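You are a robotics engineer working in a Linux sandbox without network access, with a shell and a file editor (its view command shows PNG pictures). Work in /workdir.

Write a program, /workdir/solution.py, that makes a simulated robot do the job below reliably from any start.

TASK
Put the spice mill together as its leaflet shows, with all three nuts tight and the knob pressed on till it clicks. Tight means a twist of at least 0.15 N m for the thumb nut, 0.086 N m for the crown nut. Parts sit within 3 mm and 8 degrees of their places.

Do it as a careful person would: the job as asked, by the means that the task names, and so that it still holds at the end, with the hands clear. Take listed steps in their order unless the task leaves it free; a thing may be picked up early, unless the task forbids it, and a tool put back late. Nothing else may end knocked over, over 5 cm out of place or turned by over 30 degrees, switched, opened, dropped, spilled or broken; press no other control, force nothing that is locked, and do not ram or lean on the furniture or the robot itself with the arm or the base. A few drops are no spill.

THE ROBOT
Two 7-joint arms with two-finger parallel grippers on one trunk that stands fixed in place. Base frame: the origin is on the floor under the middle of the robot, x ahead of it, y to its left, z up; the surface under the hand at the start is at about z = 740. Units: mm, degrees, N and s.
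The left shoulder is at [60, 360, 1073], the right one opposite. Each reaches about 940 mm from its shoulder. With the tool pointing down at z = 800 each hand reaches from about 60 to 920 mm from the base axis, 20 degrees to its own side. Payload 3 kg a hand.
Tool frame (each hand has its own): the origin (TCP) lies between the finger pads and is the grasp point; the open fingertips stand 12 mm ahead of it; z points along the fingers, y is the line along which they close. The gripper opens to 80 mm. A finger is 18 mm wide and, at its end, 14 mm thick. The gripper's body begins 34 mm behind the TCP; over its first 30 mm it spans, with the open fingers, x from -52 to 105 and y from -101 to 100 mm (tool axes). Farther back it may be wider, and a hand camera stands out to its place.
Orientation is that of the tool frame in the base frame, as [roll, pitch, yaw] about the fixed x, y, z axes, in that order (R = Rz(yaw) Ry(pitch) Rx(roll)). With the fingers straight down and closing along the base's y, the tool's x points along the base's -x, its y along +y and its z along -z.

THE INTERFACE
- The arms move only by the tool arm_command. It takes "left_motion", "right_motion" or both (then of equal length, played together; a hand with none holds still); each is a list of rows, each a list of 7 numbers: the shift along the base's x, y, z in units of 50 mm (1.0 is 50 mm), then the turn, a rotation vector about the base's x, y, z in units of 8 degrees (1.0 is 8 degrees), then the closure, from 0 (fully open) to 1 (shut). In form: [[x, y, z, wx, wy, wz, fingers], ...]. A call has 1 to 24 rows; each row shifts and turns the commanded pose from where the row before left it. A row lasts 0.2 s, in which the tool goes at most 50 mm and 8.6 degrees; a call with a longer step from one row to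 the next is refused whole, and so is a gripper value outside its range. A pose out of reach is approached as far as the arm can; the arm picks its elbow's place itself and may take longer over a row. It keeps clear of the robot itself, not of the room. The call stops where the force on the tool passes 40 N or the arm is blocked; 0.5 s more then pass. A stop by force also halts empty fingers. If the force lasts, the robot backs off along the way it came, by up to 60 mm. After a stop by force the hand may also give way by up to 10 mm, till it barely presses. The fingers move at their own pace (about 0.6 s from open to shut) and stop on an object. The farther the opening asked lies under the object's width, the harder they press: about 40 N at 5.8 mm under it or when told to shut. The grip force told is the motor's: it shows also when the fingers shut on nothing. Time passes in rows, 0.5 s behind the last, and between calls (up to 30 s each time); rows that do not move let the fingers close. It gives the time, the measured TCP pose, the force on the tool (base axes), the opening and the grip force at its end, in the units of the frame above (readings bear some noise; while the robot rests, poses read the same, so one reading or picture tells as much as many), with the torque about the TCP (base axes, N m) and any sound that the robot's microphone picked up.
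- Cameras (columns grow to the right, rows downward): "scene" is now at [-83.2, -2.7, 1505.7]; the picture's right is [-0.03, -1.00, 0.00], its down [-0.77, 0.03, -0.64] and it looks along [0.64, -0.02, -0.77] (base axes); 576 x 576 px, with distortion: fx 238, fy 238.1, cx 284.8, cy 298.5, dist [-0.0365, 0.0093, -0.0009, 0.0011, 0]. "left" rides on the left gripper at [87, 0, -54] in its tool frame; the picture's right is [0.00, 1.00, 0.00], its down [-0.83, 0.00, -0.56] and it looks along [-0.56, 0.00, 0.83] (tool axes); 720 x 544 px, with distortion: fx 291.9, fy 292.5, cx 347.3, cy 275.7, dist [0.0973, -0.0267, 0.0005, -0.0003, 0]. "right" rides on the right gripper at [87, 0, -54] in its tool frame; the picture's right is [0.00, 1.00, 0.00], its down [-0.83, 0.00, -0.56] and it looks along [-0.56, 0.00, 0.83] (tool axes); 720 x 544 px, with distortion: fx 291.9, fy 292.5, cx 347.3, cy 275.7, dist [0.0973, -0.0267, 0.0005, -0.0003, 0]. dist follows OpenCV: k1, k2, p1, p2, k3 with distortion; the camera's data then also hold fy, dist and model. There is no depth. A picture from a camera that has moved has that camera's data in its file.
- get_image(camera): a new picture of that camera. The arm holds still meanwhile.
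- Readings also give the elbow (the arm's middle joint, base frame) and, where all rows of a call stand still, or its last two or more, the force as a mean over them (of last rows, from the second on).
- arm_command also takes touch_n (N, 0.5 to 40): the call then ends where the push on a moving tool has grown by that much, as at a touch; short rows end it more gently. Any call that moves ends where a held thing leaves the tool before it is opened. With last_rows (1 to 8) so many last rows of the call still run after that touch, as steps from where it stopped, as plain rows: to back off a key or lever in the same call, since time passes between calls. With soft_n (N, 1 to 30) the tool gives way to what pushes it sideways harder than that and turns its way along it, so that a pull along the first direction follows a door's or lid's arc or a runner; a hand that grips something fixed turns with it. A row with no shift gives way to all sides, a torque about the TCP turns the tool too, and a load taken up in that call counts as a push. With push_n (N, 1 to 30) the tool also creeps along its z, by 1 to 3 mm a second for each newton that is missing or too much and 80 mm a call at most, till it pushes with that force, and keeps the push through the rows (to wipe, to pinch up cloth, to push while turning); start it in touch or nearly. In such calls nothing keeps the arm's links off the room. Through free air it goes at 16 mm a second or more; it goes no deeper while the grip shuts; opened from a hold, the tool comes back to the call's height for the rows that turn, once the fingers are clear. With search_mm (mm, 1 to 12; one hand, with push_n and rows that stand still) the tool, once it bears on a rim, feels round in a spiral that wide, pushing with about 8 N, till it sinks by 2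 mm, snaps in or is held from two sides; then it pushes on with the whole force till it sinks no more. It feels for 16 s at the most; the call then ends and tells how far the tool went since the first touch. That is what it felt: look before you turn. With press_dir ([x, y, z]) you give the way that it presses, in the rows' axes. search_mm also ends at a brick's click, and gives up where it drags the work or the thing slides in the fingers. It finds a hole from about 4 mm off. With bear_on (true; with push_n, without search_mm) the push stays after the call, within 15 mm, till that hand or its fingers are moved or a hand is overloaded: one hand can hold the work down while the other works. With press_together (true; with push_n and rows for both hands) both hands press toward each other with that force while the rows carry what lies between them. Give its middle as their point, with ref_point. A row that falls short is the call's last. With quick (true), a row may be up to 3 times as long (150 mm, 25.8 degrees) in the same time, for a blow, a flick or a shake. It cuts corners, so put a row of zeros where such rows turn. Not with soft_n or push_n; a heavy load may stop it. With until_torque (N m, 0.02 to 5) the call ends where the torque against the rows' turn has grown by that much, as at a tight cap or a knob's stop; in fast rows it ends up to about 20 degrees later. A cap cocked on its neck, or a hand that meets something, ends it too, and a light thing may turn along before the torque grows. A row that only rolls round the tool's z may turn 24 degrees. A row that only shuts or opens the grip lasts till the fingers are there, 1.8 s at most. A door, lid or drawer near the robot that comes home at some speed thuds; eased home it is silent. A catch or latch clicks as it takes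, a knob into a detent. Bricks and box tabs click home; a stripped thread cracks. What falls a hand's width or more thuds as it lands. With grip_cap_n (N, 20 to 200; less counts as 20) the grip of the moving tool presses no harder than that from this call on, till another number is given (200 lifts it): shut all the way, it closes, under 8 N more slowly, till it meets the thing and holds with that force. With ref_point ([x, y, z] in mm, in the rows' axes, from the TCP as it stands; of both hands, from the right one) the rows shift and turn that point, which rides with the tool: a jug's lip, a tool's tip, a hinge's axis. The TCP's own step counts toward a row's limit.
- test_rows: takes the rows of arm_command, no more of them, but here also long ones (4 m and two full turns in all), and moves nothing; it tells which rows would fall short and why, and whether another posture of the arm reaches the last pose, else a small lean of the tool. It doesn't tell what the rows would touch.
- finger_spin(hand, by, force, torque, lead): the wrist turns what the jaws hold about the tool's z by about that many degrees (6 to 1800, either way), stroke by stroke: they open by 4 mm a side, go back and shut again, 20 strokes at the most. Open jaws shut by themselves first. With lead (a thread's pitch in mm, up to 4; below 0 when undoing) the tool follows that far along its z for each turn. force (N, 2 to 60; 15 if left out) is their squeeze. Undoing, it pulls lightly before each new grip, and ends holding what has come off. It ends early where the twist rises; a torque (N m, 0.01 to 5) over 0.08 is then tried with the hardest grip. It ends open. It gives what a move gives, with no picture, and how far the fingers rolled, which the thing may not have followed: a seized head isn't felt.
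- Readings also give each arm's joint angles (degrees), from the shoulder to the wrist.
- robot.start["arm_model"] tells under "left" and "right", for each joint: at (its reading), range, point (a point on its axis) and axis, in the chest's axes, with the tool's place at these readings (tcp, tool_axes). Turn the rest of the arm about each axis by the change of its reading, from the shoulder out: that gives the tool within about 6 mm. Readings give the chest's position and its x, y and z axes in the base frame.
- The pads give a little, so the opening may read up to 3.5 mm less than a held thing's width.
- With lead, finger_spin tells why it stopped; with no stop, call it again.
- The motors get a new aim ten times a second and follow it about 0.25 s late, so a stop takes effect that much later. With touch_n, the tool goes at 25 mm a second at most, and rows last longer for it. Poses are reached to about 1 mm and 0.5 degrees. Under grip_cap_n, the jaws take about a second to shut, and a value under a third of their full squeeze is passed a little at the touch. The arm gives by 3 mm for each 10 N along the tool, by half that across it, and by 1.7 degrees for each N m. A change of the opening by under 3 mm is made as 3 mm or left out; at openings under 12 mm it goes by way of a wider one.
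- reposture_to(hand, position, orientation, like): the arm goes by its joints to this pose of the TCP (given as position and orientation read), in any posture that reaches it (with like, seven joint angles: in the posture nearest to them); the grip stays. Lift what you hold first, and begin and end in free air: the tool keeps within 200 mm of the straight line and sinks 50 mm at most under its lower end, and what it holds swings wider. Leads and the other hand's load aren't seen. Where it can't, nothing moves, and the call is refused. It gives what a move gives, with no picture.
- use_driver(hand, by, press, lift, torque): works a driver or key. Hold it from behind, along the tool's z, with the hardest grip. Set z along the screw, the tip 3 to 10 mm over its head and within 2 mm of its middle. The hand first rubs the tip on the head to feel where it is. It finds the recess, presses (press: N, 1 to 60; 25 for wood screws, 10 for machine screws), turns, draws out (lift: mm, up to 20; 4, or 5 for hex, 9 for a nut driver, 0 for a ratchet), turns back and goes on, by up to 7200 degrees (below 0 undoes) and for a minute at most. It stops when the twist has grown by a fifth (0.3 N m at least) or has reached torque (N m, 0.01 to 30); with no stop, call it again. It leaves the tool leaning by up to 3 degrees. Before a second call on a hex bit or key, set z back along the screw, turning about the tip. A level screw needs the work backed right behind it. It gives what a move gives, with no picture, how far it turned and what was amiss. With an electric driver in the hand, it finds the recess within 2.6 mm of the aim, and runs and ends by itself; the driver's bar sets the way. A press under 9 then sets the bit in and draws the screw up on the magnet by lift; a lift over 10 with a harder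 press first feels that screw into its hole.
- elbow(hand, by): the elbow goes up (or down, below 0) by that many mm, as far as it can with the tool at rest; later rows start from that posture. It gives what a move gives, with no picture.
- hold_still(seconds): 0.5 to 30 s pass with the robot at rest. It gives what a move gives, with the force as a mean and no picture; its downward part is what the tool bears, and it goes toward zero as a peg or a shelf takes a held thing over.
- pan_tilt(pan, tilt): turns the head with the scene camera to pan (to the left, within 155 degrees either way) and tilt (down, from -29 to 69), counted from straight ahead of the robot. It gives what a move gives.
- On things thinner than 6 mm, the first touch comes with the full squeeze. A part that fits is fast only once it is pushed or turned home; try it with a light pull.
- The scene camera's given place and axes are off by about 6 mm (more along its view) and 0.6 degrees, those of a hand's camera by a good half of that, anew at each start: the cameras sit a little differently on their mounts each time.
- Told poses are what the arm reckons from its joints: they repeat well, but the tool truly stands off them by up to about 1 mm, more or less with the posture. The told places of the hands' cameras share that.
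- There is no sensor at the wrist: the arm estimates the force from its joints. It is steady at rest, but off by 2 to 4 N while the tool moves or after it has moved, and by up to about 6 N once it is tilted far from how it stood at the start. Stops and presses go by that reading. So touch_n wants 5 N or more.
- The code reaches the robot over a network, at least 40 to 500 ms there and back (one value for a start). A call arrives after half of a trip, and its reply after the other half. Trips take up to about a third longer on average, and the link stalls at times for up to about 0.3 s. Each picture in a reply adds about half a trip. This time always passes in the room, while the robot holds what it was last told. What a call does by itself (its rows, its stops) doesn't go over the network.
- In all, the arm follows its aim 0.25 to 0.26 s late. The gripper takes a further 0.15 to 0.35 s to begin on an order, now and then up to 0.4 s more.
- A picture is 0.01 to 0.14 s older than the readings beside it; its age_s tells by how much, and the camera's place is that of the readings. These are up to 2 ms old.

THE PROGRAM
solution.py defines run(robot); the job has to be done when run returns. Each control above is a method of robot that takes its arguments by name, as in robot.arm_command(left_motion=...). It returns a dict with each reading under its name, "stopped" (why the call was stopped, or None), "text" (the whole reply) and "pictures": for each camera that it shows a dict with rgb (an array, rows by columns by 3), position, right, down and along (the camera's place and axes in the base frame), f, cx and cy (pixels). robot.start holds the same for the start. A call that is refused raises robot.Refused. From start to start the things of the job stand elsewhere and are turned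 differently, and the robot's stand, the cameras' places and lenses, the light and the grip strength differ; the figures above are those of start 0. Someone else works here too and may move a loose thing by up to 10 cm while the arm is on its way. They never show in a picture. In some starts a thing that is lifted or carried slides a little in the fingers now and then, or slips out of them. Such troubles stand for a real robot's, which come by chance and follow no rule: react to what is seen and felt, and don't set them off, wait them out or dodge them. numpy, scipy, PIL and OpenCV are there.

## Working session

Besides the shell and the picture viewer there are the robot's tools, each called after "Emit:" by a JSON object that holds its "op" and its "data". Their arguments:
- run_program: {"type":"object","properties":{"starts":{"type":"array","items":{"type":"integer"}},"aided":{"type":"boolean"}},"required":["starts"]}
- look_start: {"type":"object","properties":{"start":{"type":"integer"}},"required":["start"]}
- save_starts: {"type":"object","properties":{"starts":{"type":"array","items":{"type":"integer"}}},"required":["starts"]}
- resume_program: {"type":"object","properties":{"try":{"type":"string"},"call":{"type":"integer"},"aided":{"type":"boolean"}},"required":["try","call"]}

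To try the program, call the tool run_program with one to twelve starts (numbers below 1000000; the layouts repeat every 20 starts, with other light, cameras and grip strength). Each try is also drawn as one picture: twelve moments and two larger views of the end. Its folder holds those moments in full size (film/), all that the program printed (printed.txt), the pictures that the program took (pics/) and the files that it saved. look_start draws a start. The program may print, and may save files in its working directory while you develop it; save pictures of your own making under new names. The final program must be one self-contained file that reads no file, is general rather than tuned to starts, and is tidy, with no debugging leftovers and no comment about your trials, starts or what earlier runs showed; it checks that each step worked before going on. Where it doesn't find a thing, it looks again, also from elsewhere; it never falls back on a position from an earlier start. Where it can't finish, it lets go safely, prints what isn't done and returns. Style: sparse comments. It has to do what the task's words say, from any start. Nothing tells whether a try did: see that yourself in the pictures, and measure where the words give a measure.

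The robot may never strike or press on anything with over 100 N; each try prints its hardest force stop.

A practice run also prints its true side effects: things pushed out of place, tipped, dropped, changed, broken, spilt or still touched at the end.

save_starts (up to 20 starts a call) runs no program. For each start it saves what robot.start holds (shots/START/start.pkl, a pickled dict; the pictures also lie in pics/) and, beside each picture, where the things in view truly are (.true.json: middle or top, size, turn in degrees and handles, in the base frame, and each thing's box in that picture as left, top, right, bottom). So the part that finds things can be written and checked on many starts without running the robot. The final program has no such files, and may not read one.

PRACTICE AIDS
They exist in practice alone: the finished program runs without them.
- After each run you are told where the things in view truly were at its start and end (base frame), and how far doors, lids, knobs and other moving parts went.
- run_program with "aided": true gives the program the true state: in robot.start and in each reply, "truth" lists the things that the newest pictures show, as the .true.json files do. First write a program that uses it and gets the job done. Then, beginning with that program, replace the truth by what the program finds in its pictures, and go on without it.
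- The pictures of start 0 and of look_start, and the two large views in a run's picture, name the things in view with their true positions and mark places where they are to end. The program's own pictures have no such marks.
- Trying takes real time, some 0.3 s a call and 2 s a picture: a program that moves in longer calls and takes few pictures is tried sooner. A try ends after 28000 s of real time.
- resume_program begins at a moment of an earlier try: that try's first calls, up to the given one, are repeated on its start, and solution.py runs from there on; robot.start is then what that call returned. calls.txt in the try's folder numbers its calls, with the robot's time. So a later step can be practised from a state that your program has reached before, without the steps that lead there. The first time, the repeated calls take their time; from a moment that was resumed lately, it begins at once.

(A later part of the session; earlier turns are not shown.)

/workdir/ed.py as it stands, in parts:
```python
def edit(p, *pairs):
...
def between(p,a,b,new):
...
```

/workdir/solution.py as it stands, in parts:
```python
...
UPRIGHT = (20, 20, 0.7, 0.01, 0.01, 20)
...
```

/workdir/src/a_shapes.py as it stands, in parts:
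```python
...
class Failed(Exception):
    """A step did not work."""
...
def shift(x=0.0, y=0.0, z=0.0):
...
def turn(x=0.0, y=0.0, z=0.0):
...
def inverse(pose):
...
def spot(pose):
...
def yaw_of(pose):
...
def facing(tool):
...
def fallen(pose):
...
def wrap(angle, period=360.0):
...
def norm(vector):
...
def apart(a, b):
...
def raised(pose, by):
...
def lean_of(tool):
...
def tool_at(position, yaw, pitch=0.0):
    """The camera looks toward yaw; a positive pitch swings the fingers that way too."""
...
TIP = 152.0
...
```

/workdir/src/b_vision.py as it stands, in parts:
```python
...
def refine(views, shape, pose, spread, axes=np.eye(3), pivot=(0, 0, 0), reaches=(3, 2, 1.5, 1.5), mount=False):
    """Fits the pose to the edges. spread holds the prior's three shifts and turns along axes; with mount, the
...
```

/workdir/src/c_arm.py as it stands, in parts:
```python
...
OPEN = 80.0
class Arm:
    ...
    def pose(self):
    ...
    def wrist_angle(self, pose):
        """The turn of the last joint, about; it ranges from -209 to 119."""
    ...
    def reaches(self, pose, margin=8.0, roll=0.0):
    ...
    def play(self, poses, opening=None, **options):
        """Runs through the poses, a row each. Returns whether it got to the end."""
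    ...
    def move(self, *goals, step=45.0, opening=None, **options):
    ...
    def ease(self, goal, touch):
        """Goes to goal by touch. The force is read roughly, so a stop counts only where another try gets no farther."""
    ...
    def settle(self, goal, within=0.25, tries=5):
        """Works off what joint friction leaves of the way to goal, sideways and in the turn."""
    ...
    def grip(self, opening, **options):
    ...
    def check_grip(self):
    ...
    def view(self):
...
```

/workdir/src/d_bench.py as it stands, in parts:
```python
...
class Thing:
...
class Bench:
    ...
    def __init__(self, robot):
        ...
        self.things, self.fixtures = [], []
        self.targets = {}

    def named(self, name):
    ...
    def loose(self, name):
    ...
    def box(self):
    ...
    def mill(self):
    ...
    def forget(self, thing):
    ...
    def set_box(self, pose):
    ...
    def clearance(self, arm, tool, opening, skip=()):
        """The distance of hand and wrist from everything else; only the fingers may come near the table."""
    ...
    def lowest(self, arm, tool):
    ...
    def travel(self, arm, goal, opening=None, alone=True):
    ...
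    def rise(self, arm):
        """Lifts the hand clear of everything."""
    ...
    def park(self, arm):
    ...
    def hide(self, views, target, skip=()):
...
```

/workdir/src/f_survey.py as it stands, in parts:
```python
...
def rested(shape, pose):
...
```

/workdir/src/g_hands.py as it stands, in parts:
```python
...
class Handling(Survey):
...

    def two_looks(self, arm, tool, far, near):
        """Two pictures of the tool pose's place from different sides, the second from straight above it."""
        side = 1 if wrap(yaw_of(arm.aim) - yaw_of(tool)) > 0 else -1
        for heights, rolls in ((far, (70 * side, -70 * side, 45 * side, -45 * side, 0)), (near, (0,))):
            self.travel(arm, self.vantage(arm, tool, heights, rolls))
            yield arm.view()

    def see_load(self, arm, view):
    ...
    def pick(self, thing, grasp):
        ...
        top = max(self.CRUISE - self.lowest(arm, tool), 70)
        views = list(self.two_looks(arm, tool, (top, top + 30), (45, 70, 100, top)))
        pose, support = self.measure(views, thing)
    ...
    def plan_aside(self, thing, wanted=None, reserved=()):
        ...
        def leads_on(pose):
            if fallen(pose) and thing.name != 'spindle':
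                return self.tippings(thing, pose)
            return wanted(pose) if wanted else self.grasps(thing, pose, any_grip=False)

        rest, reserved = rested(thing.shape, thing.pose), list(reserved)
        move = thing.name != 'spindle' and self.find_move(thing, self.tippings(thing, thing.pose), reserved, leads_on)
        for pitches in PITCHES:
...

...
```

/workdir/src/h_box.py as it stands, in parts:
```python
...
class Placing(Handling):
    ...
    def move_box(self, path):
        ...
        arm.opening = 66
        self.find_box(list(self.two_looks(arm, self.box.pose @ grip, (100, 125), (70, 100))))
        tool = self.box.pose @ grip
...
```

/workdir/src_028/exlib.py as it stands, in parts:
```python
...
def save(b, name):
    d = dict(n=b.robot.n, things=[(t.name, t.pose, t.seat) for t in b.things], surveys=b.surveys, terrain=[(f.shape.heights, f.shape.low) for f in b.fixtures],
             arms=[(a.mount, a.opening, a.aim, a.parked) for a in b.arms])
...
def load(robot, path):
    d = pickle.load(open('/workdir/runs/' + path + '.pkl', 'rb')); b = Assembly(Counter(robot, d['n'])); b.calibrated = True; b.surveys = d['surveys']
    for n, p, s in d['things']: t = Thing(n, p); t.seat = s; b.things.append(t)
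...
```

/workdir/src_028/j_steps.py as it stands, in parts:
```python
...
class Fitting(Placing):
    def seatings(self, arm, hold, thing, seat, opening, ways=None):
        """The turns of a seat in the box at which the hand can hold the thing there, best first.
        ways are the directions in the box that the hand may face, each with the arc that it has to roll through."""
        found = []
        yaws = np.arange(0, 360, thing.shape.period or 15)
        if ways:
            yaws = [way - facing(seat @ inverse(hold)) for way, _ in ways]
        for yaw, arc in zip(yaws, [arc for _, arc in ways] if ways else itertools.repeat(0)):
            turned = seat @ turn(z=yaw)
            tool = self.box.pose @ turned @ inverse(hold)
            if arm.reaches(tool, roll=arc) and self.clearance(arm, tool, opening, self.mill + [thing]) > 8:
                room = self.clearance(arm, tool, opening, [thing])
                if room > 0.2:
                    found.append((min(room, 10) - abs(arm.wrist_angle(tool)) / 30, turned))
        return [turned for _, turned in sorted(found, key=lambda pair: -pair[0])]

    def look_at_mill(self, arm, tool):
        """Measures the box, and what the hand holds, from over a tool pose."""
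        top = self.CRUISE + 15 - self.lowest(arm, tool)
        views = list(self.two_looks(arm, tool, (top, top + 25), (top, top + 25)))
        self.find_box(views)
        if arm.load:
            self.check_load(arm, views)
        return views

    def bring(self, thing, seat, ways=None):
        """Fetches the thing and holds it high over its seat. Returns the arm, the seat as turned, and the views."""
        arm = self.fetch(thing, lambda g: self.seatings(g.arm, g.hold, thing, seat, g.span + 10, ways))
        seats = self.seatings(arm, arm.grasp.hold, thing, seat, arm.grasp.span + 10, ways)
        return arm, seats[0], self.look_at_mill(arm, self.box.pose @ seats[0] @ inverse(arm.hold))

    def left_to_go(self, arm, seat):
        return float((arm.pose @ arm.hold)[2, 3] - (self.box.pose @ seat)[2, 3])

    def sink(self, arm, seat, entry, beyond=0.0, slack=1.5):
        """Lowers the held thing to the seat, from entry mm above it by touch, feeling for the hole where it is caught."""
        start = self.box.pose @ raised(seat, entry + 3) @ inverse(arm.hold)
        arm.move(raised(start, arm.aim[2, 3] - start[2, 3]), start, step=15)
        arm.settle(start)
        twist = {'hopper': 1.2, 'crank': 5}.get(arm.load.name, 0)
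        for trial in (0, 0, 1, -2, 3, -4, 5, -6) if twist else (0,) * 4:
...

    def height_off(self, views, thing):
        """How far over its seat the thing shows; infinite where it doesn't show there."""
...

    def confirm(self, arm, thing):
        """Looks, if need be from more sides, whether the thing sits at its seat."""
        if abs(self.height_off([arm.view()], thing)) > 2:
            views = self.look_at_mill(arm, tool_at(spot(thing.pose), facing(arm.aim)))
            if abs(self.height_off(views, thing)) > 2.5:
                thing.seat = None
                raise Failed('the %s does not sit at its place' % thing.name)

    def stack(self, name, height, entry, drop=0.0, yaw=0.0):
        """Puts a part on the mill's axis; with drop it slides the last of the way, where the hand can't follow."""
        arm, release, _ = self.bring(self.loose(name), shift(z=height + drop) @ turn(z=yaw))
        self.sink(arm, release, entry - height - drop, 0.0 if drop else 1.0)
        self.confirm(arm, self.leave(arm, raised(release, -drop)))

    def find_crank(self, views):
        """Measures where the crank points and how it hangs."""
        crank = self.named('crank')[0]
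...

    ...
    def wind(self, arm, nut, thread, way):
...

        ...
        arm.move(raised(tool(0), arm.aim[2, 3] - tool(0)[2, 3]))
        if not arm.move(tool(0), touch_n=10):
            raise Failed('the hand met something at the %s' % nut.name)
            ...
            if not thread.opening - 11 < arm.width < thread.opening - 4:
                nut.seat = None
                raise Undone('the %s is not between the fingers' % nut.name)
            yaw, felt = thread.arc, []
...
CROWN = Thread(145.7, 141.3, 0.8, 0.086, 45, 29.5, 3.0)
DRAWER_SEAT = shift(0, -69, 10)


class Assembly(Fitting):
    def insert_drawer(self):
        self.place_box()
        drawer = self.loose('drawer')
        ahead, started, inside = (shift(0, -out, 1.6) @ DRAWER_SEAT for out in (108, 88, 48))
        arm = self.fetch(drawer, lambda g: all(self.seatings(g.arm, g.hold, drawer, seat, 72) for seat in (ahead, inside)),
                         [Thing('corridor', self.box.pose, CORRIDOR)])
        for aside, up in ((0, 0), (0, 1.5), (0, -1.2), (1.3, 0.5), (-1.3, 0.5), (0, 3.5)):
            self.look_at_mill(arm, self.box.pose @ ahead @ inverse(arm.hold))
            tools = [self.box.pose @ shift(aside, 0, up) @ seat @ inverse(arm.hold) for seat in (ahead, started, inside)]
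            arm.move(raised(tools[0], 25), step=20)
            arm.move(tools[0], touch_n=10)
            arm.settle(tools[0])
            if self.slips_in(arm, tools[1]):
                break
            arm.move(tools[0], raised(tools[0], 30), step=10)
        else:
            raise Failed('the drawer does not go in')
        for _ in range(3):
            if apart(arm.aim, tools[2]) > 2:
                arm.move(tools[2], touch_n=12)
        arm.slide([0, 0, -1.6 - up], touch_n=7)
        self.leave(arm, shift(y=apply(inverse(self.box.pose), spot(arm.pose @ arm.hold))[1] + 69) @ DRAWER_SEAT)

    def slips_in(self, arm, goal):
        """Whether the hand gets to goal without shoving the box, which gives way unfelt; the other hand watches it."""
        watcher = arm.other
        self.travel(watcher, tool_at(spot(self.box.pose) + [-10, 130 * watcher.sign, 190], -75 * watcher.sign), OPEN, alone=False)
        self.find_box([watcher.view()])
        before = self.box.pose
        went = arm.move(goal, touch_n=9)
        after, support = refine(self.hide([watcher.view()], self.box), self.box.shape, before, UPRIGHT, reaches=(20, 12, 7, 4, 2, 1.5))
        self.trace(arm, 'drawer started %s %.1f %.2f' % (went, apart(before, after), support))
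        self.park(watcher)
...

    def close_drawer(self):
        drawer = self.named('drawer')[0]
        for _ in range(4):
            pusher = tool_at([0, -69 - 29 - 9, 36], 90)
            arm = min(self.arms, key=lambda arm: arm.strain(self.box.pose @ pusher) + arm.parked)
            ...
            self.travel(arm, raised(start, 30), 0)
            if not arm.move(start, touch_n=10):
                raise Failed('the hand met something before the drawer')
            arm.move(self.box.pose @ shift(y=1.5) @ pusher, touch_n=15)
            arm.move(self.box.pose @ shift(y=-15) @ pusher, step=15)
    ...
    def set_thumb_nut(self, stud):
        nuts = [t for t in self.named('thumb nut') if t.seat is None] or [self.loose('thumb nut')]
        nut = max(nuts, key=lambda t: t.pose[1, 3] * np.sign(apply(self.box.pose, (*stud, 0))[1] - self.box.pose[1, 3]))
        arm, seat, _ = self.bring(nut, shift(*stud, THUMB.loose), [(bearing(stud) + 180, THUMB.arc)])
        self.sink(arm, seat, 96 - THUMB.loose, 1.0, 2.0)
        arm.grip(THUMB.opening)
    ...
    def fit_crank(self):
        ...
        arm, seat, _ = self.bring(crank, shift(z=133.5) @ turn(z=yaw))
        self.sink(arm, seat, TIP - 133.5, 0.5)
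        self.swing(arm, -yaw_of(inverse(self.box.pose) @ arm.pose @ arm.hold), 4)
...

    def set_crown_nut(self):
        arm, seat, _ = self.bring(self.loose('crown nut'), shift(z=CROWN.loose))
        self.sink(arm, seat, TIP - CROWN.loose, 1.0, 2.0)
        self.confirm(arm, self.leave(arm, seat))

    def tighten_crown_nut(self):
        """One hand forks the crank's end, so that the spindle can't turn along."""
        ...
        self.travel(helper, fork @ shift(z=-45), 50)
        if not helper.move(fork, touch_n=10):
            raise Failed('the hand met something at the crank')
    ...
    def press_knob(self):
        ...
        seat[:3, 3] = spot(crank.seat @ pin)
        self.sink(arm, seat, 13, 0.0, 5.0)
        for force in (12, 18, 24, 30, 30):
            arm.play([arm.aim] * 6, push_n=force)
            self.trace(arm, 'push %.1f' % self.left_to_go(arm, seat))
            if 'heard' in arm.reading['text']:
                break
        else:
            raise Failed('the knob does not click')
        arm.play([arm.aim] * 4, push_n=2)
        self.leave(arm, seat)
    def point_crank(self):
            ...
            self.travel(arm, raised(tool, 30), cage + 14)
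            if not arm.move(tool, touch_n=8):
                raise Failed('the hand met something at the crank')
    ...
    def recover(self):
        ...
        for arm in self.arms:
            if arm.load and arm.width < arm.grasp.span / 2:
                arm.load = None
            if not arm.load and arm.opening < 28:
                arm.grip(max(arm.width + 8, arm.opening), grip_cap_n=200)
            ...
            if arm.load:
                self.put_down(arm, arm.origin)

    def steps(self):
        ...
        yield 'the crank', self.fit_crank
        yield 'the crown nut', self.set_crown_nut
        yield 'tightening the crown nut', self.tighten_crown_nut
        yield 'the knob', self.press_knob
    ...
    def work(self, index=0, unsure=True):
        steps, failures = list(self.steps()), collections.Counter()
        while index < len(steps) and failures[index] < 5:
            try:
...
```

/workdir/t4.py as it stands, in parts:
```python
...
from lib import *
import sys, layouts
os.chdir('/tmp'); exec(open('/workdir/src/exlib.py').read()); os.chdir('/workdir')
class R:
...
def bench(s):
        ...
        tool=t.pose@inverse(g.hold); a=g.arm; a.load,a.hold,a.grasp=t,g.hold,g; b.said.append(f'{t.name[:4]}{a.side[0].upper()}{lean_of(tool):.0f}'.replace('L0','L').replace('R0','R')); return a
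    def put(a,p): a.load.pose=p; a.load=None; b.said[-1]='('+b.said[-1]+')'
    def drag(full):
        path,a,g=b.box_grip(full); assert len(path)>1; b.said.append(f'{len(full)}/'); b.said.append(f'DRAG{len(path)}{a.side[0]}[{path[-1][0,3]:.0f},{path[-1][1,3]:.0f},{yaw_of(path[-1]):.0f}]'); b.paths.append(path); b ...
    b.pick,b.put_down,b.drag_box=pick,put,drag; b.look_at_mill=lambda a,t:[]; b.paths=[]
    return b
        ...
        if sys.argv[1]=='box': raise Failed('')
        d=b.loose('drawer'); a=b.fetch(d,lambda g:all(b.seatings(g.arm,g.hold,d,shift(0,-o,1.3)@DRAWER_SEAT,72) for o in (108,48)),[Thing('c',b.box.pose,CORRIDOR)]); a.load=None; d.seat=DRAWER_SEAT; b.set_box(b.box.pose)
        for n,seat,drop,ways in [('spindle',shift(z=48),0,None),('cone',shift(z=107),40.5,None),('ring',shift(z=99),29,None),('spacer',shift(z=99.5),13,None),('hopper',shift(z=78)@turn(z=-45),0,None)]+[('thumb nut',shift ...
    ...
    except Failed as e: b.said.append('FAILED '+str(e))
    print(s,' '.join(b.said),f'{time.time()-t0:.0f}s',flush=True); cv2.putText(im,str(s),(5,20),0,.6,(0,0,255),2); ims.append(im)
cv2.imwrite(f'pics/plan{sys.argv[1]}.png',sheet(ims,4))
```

```bash
cd /workdir && python3 - <<'EOF'
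from ed import *
edit('g_hands.py',
 ("""            if fallen(pose) and thing.name != 'spindle':
                return None
            return next(filter(usable, self.grasps(thing, pose, SLANTS[:2] if fallen(pose) else (0,), False)), None)
""","""            if thing.name == 'spindle':
                choices = (SLANTS[:2],) if fallen(pose) else PITCHES
            else:
                choices = () if fallen(pose) else PITCHES[:1]
            return next((g for pitches in choices for g in self.grasps(thing, pose, pitches, False) if usable(g)), None)
"""),
 ("        rest, reserved = rested(thing.shape, thing.pose), list(reserved)\n","        if thing.name == 'spindle' and not fallen(thing.pose):\n            return None\n        rest, reserved = rested(thing.shape, thing.pose), list(reserved)\n"))
between('j_steps.py',"    def seatings","    def height_off",'''    def seatings(self, arm, hold, thing, seat, opening, ways=None):
        """The turns of a seat in the box at which the hand can hold the thing there, best first.
        ways are the directions in the box that the hand may face, each with the arc that it has to roll through."""
        found = []
        yaws = np.arange(0, 360, thing.name != 'spindle' and thing.shape.period or 15)
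        if ways:
            yaws = [way - facing(seat @ inverse(hold)) for way, _ in ways]
        for yaw, arc in zip(yaws, [arc for _, arc in ways] if ways else itertools.repeat(0)):
            turned = seat @ turn(z=yaw)
            tool = self.box.pose @ turned @ inverse(hold)
            if lean_of(tool) < 70 and arm.reaches(tool, roll=arc) and self.clearance(arm, tool, opening, self.mill + [thing]) > 8:
                room = self.clearance(arm, tool, opening, [thing])
                if room > 0.2:
                    strain = arm.strain(tool) if lean_of(tool) > 20 else abs(arm.wrist_angle(tool)) / 30
                    found.append((min(room, 10) - strain, turned))
        return [turned for _, turned in sorted(found, key=lambda pair: -pair[0])]

    def look_at_mill(self, arm, tool, twice=True):
        """Measures the box, and checks what the hand holds, from over a tool pose."""
        top = self.CRUISE + 15 - self.lowest(arm, tool)
        views = list(self.looks(arm, tool, (top, top + 25), twice and (top, top + 25)))
        self.find_box(views, 10)
        if arm.load and self.has_slid(arm, views[-1]):
            self.slides[arm.load.name] += 1
            if self.slides[arm.load.name] < 3:
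                raise Failed('the %s has slid in the fingers' % arm.load.name)
        return views

    def bring(self, thing, seat, ways=None, drop=0.0):
        """Fetches the thing and holds it high by its seat. Returns the arm, the seat as turned, and the views."""
        self.targets[thing.name], release = seat, raised(seat, drop)
        arm = self.fetch(thing, lambda g: self.seatings(g.arm, g.hold, thing, release, g.span + 10, ways))
        release = self.seatings(arm, arm.grasp.hold, thing, release, arm.grasp.span + 10, ways)[0]
        tool = self.box.pose @ release @ inverse(arm.hold)
        if norm(seat[:2, 3]) < 1 and seat[2, 3] > 100:
            beside = [tool @ shift(y=y) for y in (-70, 70)]
            tool = min(beside, key=lambda pose: norm(spot(pose) - arm.shoulder))
        return arm, raised(release, -drop), self.look_at_mill(arm, tool, drop > 0)

    def leave(self, arm, seat):
        thing = arm.load
        self.let_go(arm)
        thing.seat, thing.pose = seat, self.box.pose @ seat
        self.rise(arm)
        return thing

''')
between('j_steps.py',"    def confirm","    def find_crank",'''    def confirm(self, arm, thing):
        """Looks, if need be from more sides, whether the thing sits at its seat."""
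        if abs(self.height_off([arm.view()], thing)) > 2:
            views = self.look_at_mill(arm, tool_at(spot(thing.pose), facing(arm.aim)))
            if abs(self.height_off(views, thing)) > 2.5:
                self.forget(thing)
                raise Failed('the %s does not sit at its place' % thing.name)

    def stack(self, name, height, entry, drop=0.0, yaw=0.0, slack=1.5):
        """Puts a part on the mill's axis; with drop it slides the last of the way, where the hand can't follow."""
        if not any(thing.name == name for thing in self.mill):
            arm, seat, _ = self.bring(self.loose(name), shift(z=height) @ turn(z=yaw), drop=drop)
            self.sink(arm, self.box.pose @ raised(seat, drop), entry - height - drop, 0.0 if drop else 1.0, slack)
            self.confirm(arm, self.leave(arm, seat))

''')
edit('j_steps.py',("""        if not arm.move(tool(0), touch_n=10):""","""        if not arm.ease(tool(0), 10):"""),
 ("                nut.seat = None\n                raise Undone","                self.forget(nut)\n                raise Undone"),
 ("DRAWER_SEAT = shift(0, -69, 10)\n","""DRAWER_SEAT = shift(0, -70, 10)

# the drawer's way in, by its right rear corner: place in the box, yaw and dip. The corner comes down on the base plate
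# and enters first, then the side finds the slot's wall and the rest swings in
DRAWER_WAY = [shift(x, y, 10 + z) @ turn(z=yaw) @ turn(x=-dip) @ shift(-29, -100) for x, y, z, yaw, dip in (
    (26, -83, 3.5, 8, 3), (26, -74, 3.5, 8, 3), (26, -74, -1, 8, 3), (26, -66, -1, 8, 3), (30.5, -66, -1, 8, 3),
    (31, -66, -1, 0, 3), (29.5, -50, -1, 0, 2), (29, -18, -0.3, 0, 0))]
"""))
between('j_steps.py',"    def insert_drawer","    def close_drawer",'''    def insert_drawer(self):
        self.place_box()
        drawer = self.loose('drawer')
        arm = self.fetch(drawer, lambda g: all(self.seatings(g.arm, g.hold, drawer, DRAWER_WAY[k], 72) for k in (0, -1)),
                         [Thing('corridor', self.box.pose, CORRIDOR)])
        self.look_at_mill(arm, self.box.pose @ DRAWER_WAY[0] @ inverse(arm.hold))
        tools = [self.box.pose @ pose @ inverse(arm.hold) for pose in DRAWER_WAY]
        arm.move(raised(tools[0], 25), step=20)
        if not arm.ease(tools[0], 10):
            raise Failed('the drawer met something before the box')
        arm.settle(tools[0])
        if not self.slips_in(arm, tools[1:-1]) or not arm.ease(tools[-1], 14):
            arm.move(tools[-2], tools[0], step=8)
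            raise Failed('the drawer does not go in')
        self.leave(arm, DRAWER_WAY[-1])

    def slips_in(self, arm, poses):
        """Whether the hand gets through the poses without shoving the box, which gives way unfelt; the other hand watches it."""
        watcher = arm.other
        self.travel(watcher, tool_at(spot(self.box.pose) + [-10, 130 * watcher.sign, 190], -75 * watcher.sign), OPEN, alone=False)
        self.find_box([watcher.view()])
        before = self.box.pose
        went = all(arm.ease(pose, 14) for pose in poses)
        after, support = refine(self.hide([watcher.view()], self.box), self.box.shape, before, UPRIGHT, reaches=(20, 12, 7, 4, 2, 1.5))
        self.trace(arm, 'drawer started %s %.1f %.2f' % (went, apart(before, after), support))
        self.park(watcher)
        if support > 0.45:
            self.set_box(after)
        arm.check_grip()
        return went and support > 0.45 and apart(before, after) < 5

''')
edit('j_steps.py',("tool_at([0, -69 - 29 - 9, 36], 90)","tool_at([0, -106.5, 36], 90)"),
 ("            if not arm.move(start, touch_n=10):","            if not arm.ease(start, 10):"),
 ("arm.move(self.box.pose @ shift(y=1.5) @ pusher, touch_n=15)","arm.ease(self.box.pose @ shift(y=1.5) @ pusher, 15)"),
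 ("""        nuts = [t for t in self.named('thumb nut') if t.seat is None] or""","""        if any(t.name == 'thumb nut' and norm(t.seat[:2, 3] - stud) < 1 for t in self.mill[1:]):
            return
        nuts = [t for t in self.named('thumb nut') if t.seat is None] or"""),
 ("self.sink(arm, seat, 96 - THUMB.loose, 1.0, 2.0)","self.sink(arm, self.box.pose @ seat, 96 - THUMB.loose, 1.0, 2.5)"),
 ("self.sink(arm, seat, TIP - 133.5, 0.5)","self.sink(arm, self.box.pose @ seat, TIP - 133.5, 0.5)"),
 ("""    def set_crown_nut(self):
        arm, seat, _ = self.bring(self.loose('crown nut'), shift(z=CROWN.loose))
        self.sink(arm, seat, TIP - CROWN.loose, 1.0, 2.0)
        self.confirm(arm, self.leave(arm, seat))

""",""),
 ("        yield 'the crown nut', self.set_crown_nut\n","        yield 'the crown nut', lambda: self.stack('crown nut', CROWN.loose, TIP, slack=2.2)\n"),
 ("        if not helper.move(fork, touch_n=10):","        if not helper.ease(fork, 10):"),
 ("            if not arm.move(tool, touch_n=8):","            if not arm.ease(tool, 8):"),
 ("""        self.sink(arm, seat, 13, 0.0, 5.0)
        for force in (12, 18, 24, 30, 30):
            arm.play([arm.aim] * 6, push_n=force)
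            self.trace(arm, 'push %.1f' % self.left_to_go(arm, seat))
            if 'heard' in arm.reading['text']:
                break
        else:
            raise Failed('the knob does not click')
""","""        arm.clicked = False
        self.sink(arm, self.box.pose @ seat, 13, 0.0, 5.0)
        for force in (12, 18, 24, 30, 30, 30):
            if not arm.clicked:
                arm.play([arm.aim] * 6, push_n=force)
                self.trace(arm, 'push %.1f' % self.left_to_go(arm, self.box.pose @ seat))
        if not arm.clicked:
            raise Failed('the knob does not click')
"""),
 ("""            if arm.load and arm.width < arm.grasp.span / 2:
                arm.load = None
""","""            if arm.load and arm.grip(0) < arm.grasp.span / 2:
                self.forget(arm.load)
                arm.load = None
"""),
 ("self.put_down(arm, arm.origin)","self.put_down(arm, arm.origin, arm.origin)"),
 ("failures[index] < 5","failures[index] < 6"))
edit('g_hands.py',('''    def two_looks(self, arm, tool, far, near):
        """Two pictures of the tool pose's place from different sides, the second from straight above it."""
        side = 1 if wrap(yaw_of(arm.aim) - yaw_of(tool)) > 0 else -1
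        for heights, rolls in ((far, (70 * side, -70 * side, 45 * side, -45 * side, 0)), (near, (0,))):
            self.travel(arm, self.vantage(arm, tool, heights, rolls))
            yield arm.view()
''','''    def looks(self, arm, tool, heights, side_heights=None):
        """A picture of the tool pose's place from straight above it and, with side_heights, one from another side first."""
        side = 1 if wrap(yaw_of(arm.aim) - yaw_of(tool)) > 0 else -1
        views = []
        for choice, rolls in ((side_heights, (70 * side, -70 * side, 45 * side, -45 * side, 0)), (heights, (0,))):
            if choice:
                self.travel(arm, self.vantage(arm, tool, choice, rolls))
                views.append(arm.view())
        return views
'''),("list(self.two_looks(arm, tool, (top, top + 30), (45, 70, 100, top)))","self.looks(arm, tool, (45, 70, 100, top), (top, top + 30))"))
edit('h_box.py',("list(self.two_looks(arm, self.box.pose @ grip, (100, 125), (70, 100)))","self.looks(arm, self.box.pose @ grip, (70, 100), (100, 125))"))
edit('j_steps.py',("list(self.looks(arm, tool, (top, top + 25), twice and (top, top + 25)))","self.looks(arm, tool, (top, top + 25), twice and (top, top + 25))"))
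edit('d_bench.py',("        self.targets = {}\n","        self.targets, self.slides = {}, collections.Counter()\n"))
edit('exlib.py',("terrain=[(f.shape.heights, f.shape.low) for f in b.fixtures],","terrain=[(f.shape.heights, f.shape.low) for f in b.fixtures], targets=b.targets,"),
 ("b.surveys = d['surveys']","b.surveys = d['surveys']; b.targets = d.get('targets', {})"))
s=open('t4.py').read()
s=s.replace("def put(a,p): a.load.pose=p;","def put(a,p,r): a.load.pose=p;").replace("b.drag_box=pick","b.move_box=pick").replace("b.look_at_mill=lambda a,t:[]","b.look_at_mill=lambda a,t,w=0:[]")
s=s.replace("shift(0,-o,1.3)@DRAWER_SEAT,72) for o in (108,48))","DRAWER_WAY[o],72) for o in (0,-1))")
s=s.replace("    print(s,' '.join(b.said),f'{time.time()-t0:.0f}s'","    print(s,' '.join(b.said),f'{time.time()-t0:.0f}s {resource.getrusage(0).ru_maxrss>>10}MB'").replace("import sys, layouts","import sys, layouts, resource")
open('t4.py','w').write(s)
EOF
export OMP_NUM_THREADS=1 OPENBLAS_NUM_THREADS=1; (python3 t4.py a 0 1 2 3 4 5 6 7 8 9 > /tmp/o1 2>&1 &  python3 t4.py b 10 11 12 13 14 15 16 17 18 19 > /tmp/o2 2>&1; wait); cat /tmp/o1 /tmp/o2
```

```text
0 7/ DRAG7l[628,-68,-83] 8s| drawR spinL coneL ringL spacL hoppL thumR thumL washL collL (cranR) cranL crowR (knobL24) knobL 13s 290MB
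1 4s| drawR spinL coneL ringL spacR hoppL thumR (thumR) thumL washR collR (cranR) cranR crowR (knobR24) knobL 11s 304MB
2 (knobR24) 19/ DRAG19l[600,-66,-89] 12s| (drawR) drawR spinL coneL ringL spacL hoppL (thumR15) thumR (thumR47) thumL washR collL (cranL) cranL crowR knobL 18s 340MB
3 14/ DRAG14l[644,69,-84] 7s| drawR spinL coneL ringR spacR hoppL thumR (thumR) thumL washL collR cranR crowR (knobR) (knobR24) knobR 14s 341MB
4 12/ DRAG12r[625,-10,-85] 8s| drawR spinL coneL ringL spacL hoppL thumR (thumR) thumL washR collR cranR crowR (knobR24) knobR 14s 347MB
5 (spacL15) 25/ DRAG25l[673,-23,-80] 15s| drawR spinL coneL ringL spacL hoppL thumR (thumR) thumL washR collL cranR crowR (knobR15) (knobL24) knobR 21s 347MB
6 (coneL) 7/ DRAG7r[600,0,-83] (collR) (spacR) 31s| (drawR) drawR spinL coneL ringL spacR hoppL thumR thumL washL collR cranR crowR (knobR15) (knobL24) knobR 37s 351MB
7 14/ DRAG14r[678,-5,-79] 8s| drawR spinL coneL ringL spacL hoppL thumR thumL washL collL cranR crowR (knobR24) knobL 13s 351MB
8 6/ DRAG6r[648,57,-92] (knobL) 12s| drawR spinL coneL ringR spacR hoppL thumR (thumR15) thumL washL collR cranR crowR (knobR24) knobL 17s 361MB
9 (ringL) 7/ DRAG7l[651,60,-98] 15s| drawR spinL coneL ringR spacL hoppL thumR thumL (washR15) washR collR cranR crowR (knobL24) knobR 22s 364MB
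10 14/ DRAG14l[627,86,-83] 8s| drawR spinL coneL ringL spacL hoppL thumR thumL washR collL (cranL) cranR crowL (knobR24) knobR 13s 292MB
11 (washR) 13/ DRAG13l[652,55,-87] 20s| (drawL) drawR spinL coneL ringL spacR hoppL thumR (thumL15) thumL washR collL (cranR) cranL crowR (knobR15) (knobL24) knobL 28s 336MB
12 24/ DRAG24r[598,-118,-84] 9s| (drawL) drawL spinL coneR ringL (spacL15) spacL hoppL thumR thumL washL collR cranR crowR (knobR) (knobL24) knobL 16s 341MB
13 (drawR) (collR) (spacR15) 13/ DRAG13l[677,-14,-89] 21s| drawL spinL coneL ringL spacR hoppL thumR thumL washL collL cranL crowR (knobR24) knobL 25s 343MB
14 23/ DRAG23r[618,-100,-88] 9s| drawR spinL coneL ringL spacL hoppL (thumR15) thumR (thumR) thumL washR collR cranR crowR (knobR15) (knobL24) knobL 16s 343MB
15 (drawR) (coneR) (thumR) 17/ DRAG17r[630,-80,-82] 36s| drawL spinL coneL ringL (spacR24) spacR hoppL (thumR15) thumR thumL washR collR (cranR) cranR crowR (knobR24) (knobL24) knobL 42s 343MB
16 10/ DRAG10r[655,-49,-79] 8s| drawR spinL coneL ringL (spacL42) spacL hoppL thumR (thumR) thumL washR collR cranR crowR (knobR24) knobL 15s 343MB
17 (thumR) 7/ DRAG7l[659,-46,-80] 13s| drawR spinL coneL ringR spacR hoppL thumR thumL washR collR (cranR15) cranR crowR (knobR24) knobR 18s 343MB
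18 (collR) 9/ DRAG9l[672,28,-90] 12s| drawL spinL coneL ringL spacR hoppL thumR thumL washL collR cranL crowR (knobR) (knobL24) knobR 17s 343MB
19 5/ DRAG5r[653,53,-81] 7s| drawR spinL coneL ringL spacR hoppL thumR (thumR) thumL washL collL cranR crowR (knobR24) knobR 12s 343MB
```

```bash
cd /workdir && ls && wc -l src/*.py && cat build.sh
```

```text
__pycache__
build.sh
ed.py
f1.py
f2.py
f3.py
fitlib.py
geo.py
k.py
layouts.py
lg.sh
lib.py
meas.py
mont.py
p_box.pkl
p_r.pkl
pics
rp.py
runs
shots
slides.py
slot.py
solution.py
src
src_028
start0
sv.py
sv10.py
sv11.py
sv2.py
sv3.py
sv4.py
sv5.py
sv6.py
sv7.py
sv8.py
sv9.py
t1.py
t2.py
t3.py
t4.py
t5.py
tab.py
   307 src/a_shapes.py
   210 src/b_vision.py
   158 src/c_arm.py
   126 src/d_bench.py
    35 src/dev.py
   161 src/e_chart.py
    11 src/ex1.py
    16 src/ex10.py
    41 src/ex11.py
    40 src/ex12.py
    28 src/ex13.py
    16 src/ex14.py
    26 src/ex2.py
    24 src/ex3.py
    18 src/ex4.py
    17 src/ex5.py
    38 src/ex6.py
    20 src/ex7.py
    17 src/ex8.py
    11 src/ex9.py
    38 src/ex_base.py
    54 src/exlib.py
   189 src/f_survey.py
   295 src/g_hands.py
   151 src/h_box.py
   392 src/j_steps.py
     1 src/o1.py
  2440 total
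#!/bin/bash
cd /workdir; cat src/[a-z]_*.py ${1:+src/dev.py} "$@" > solution.py; python3 -m py_compile solution.py
```

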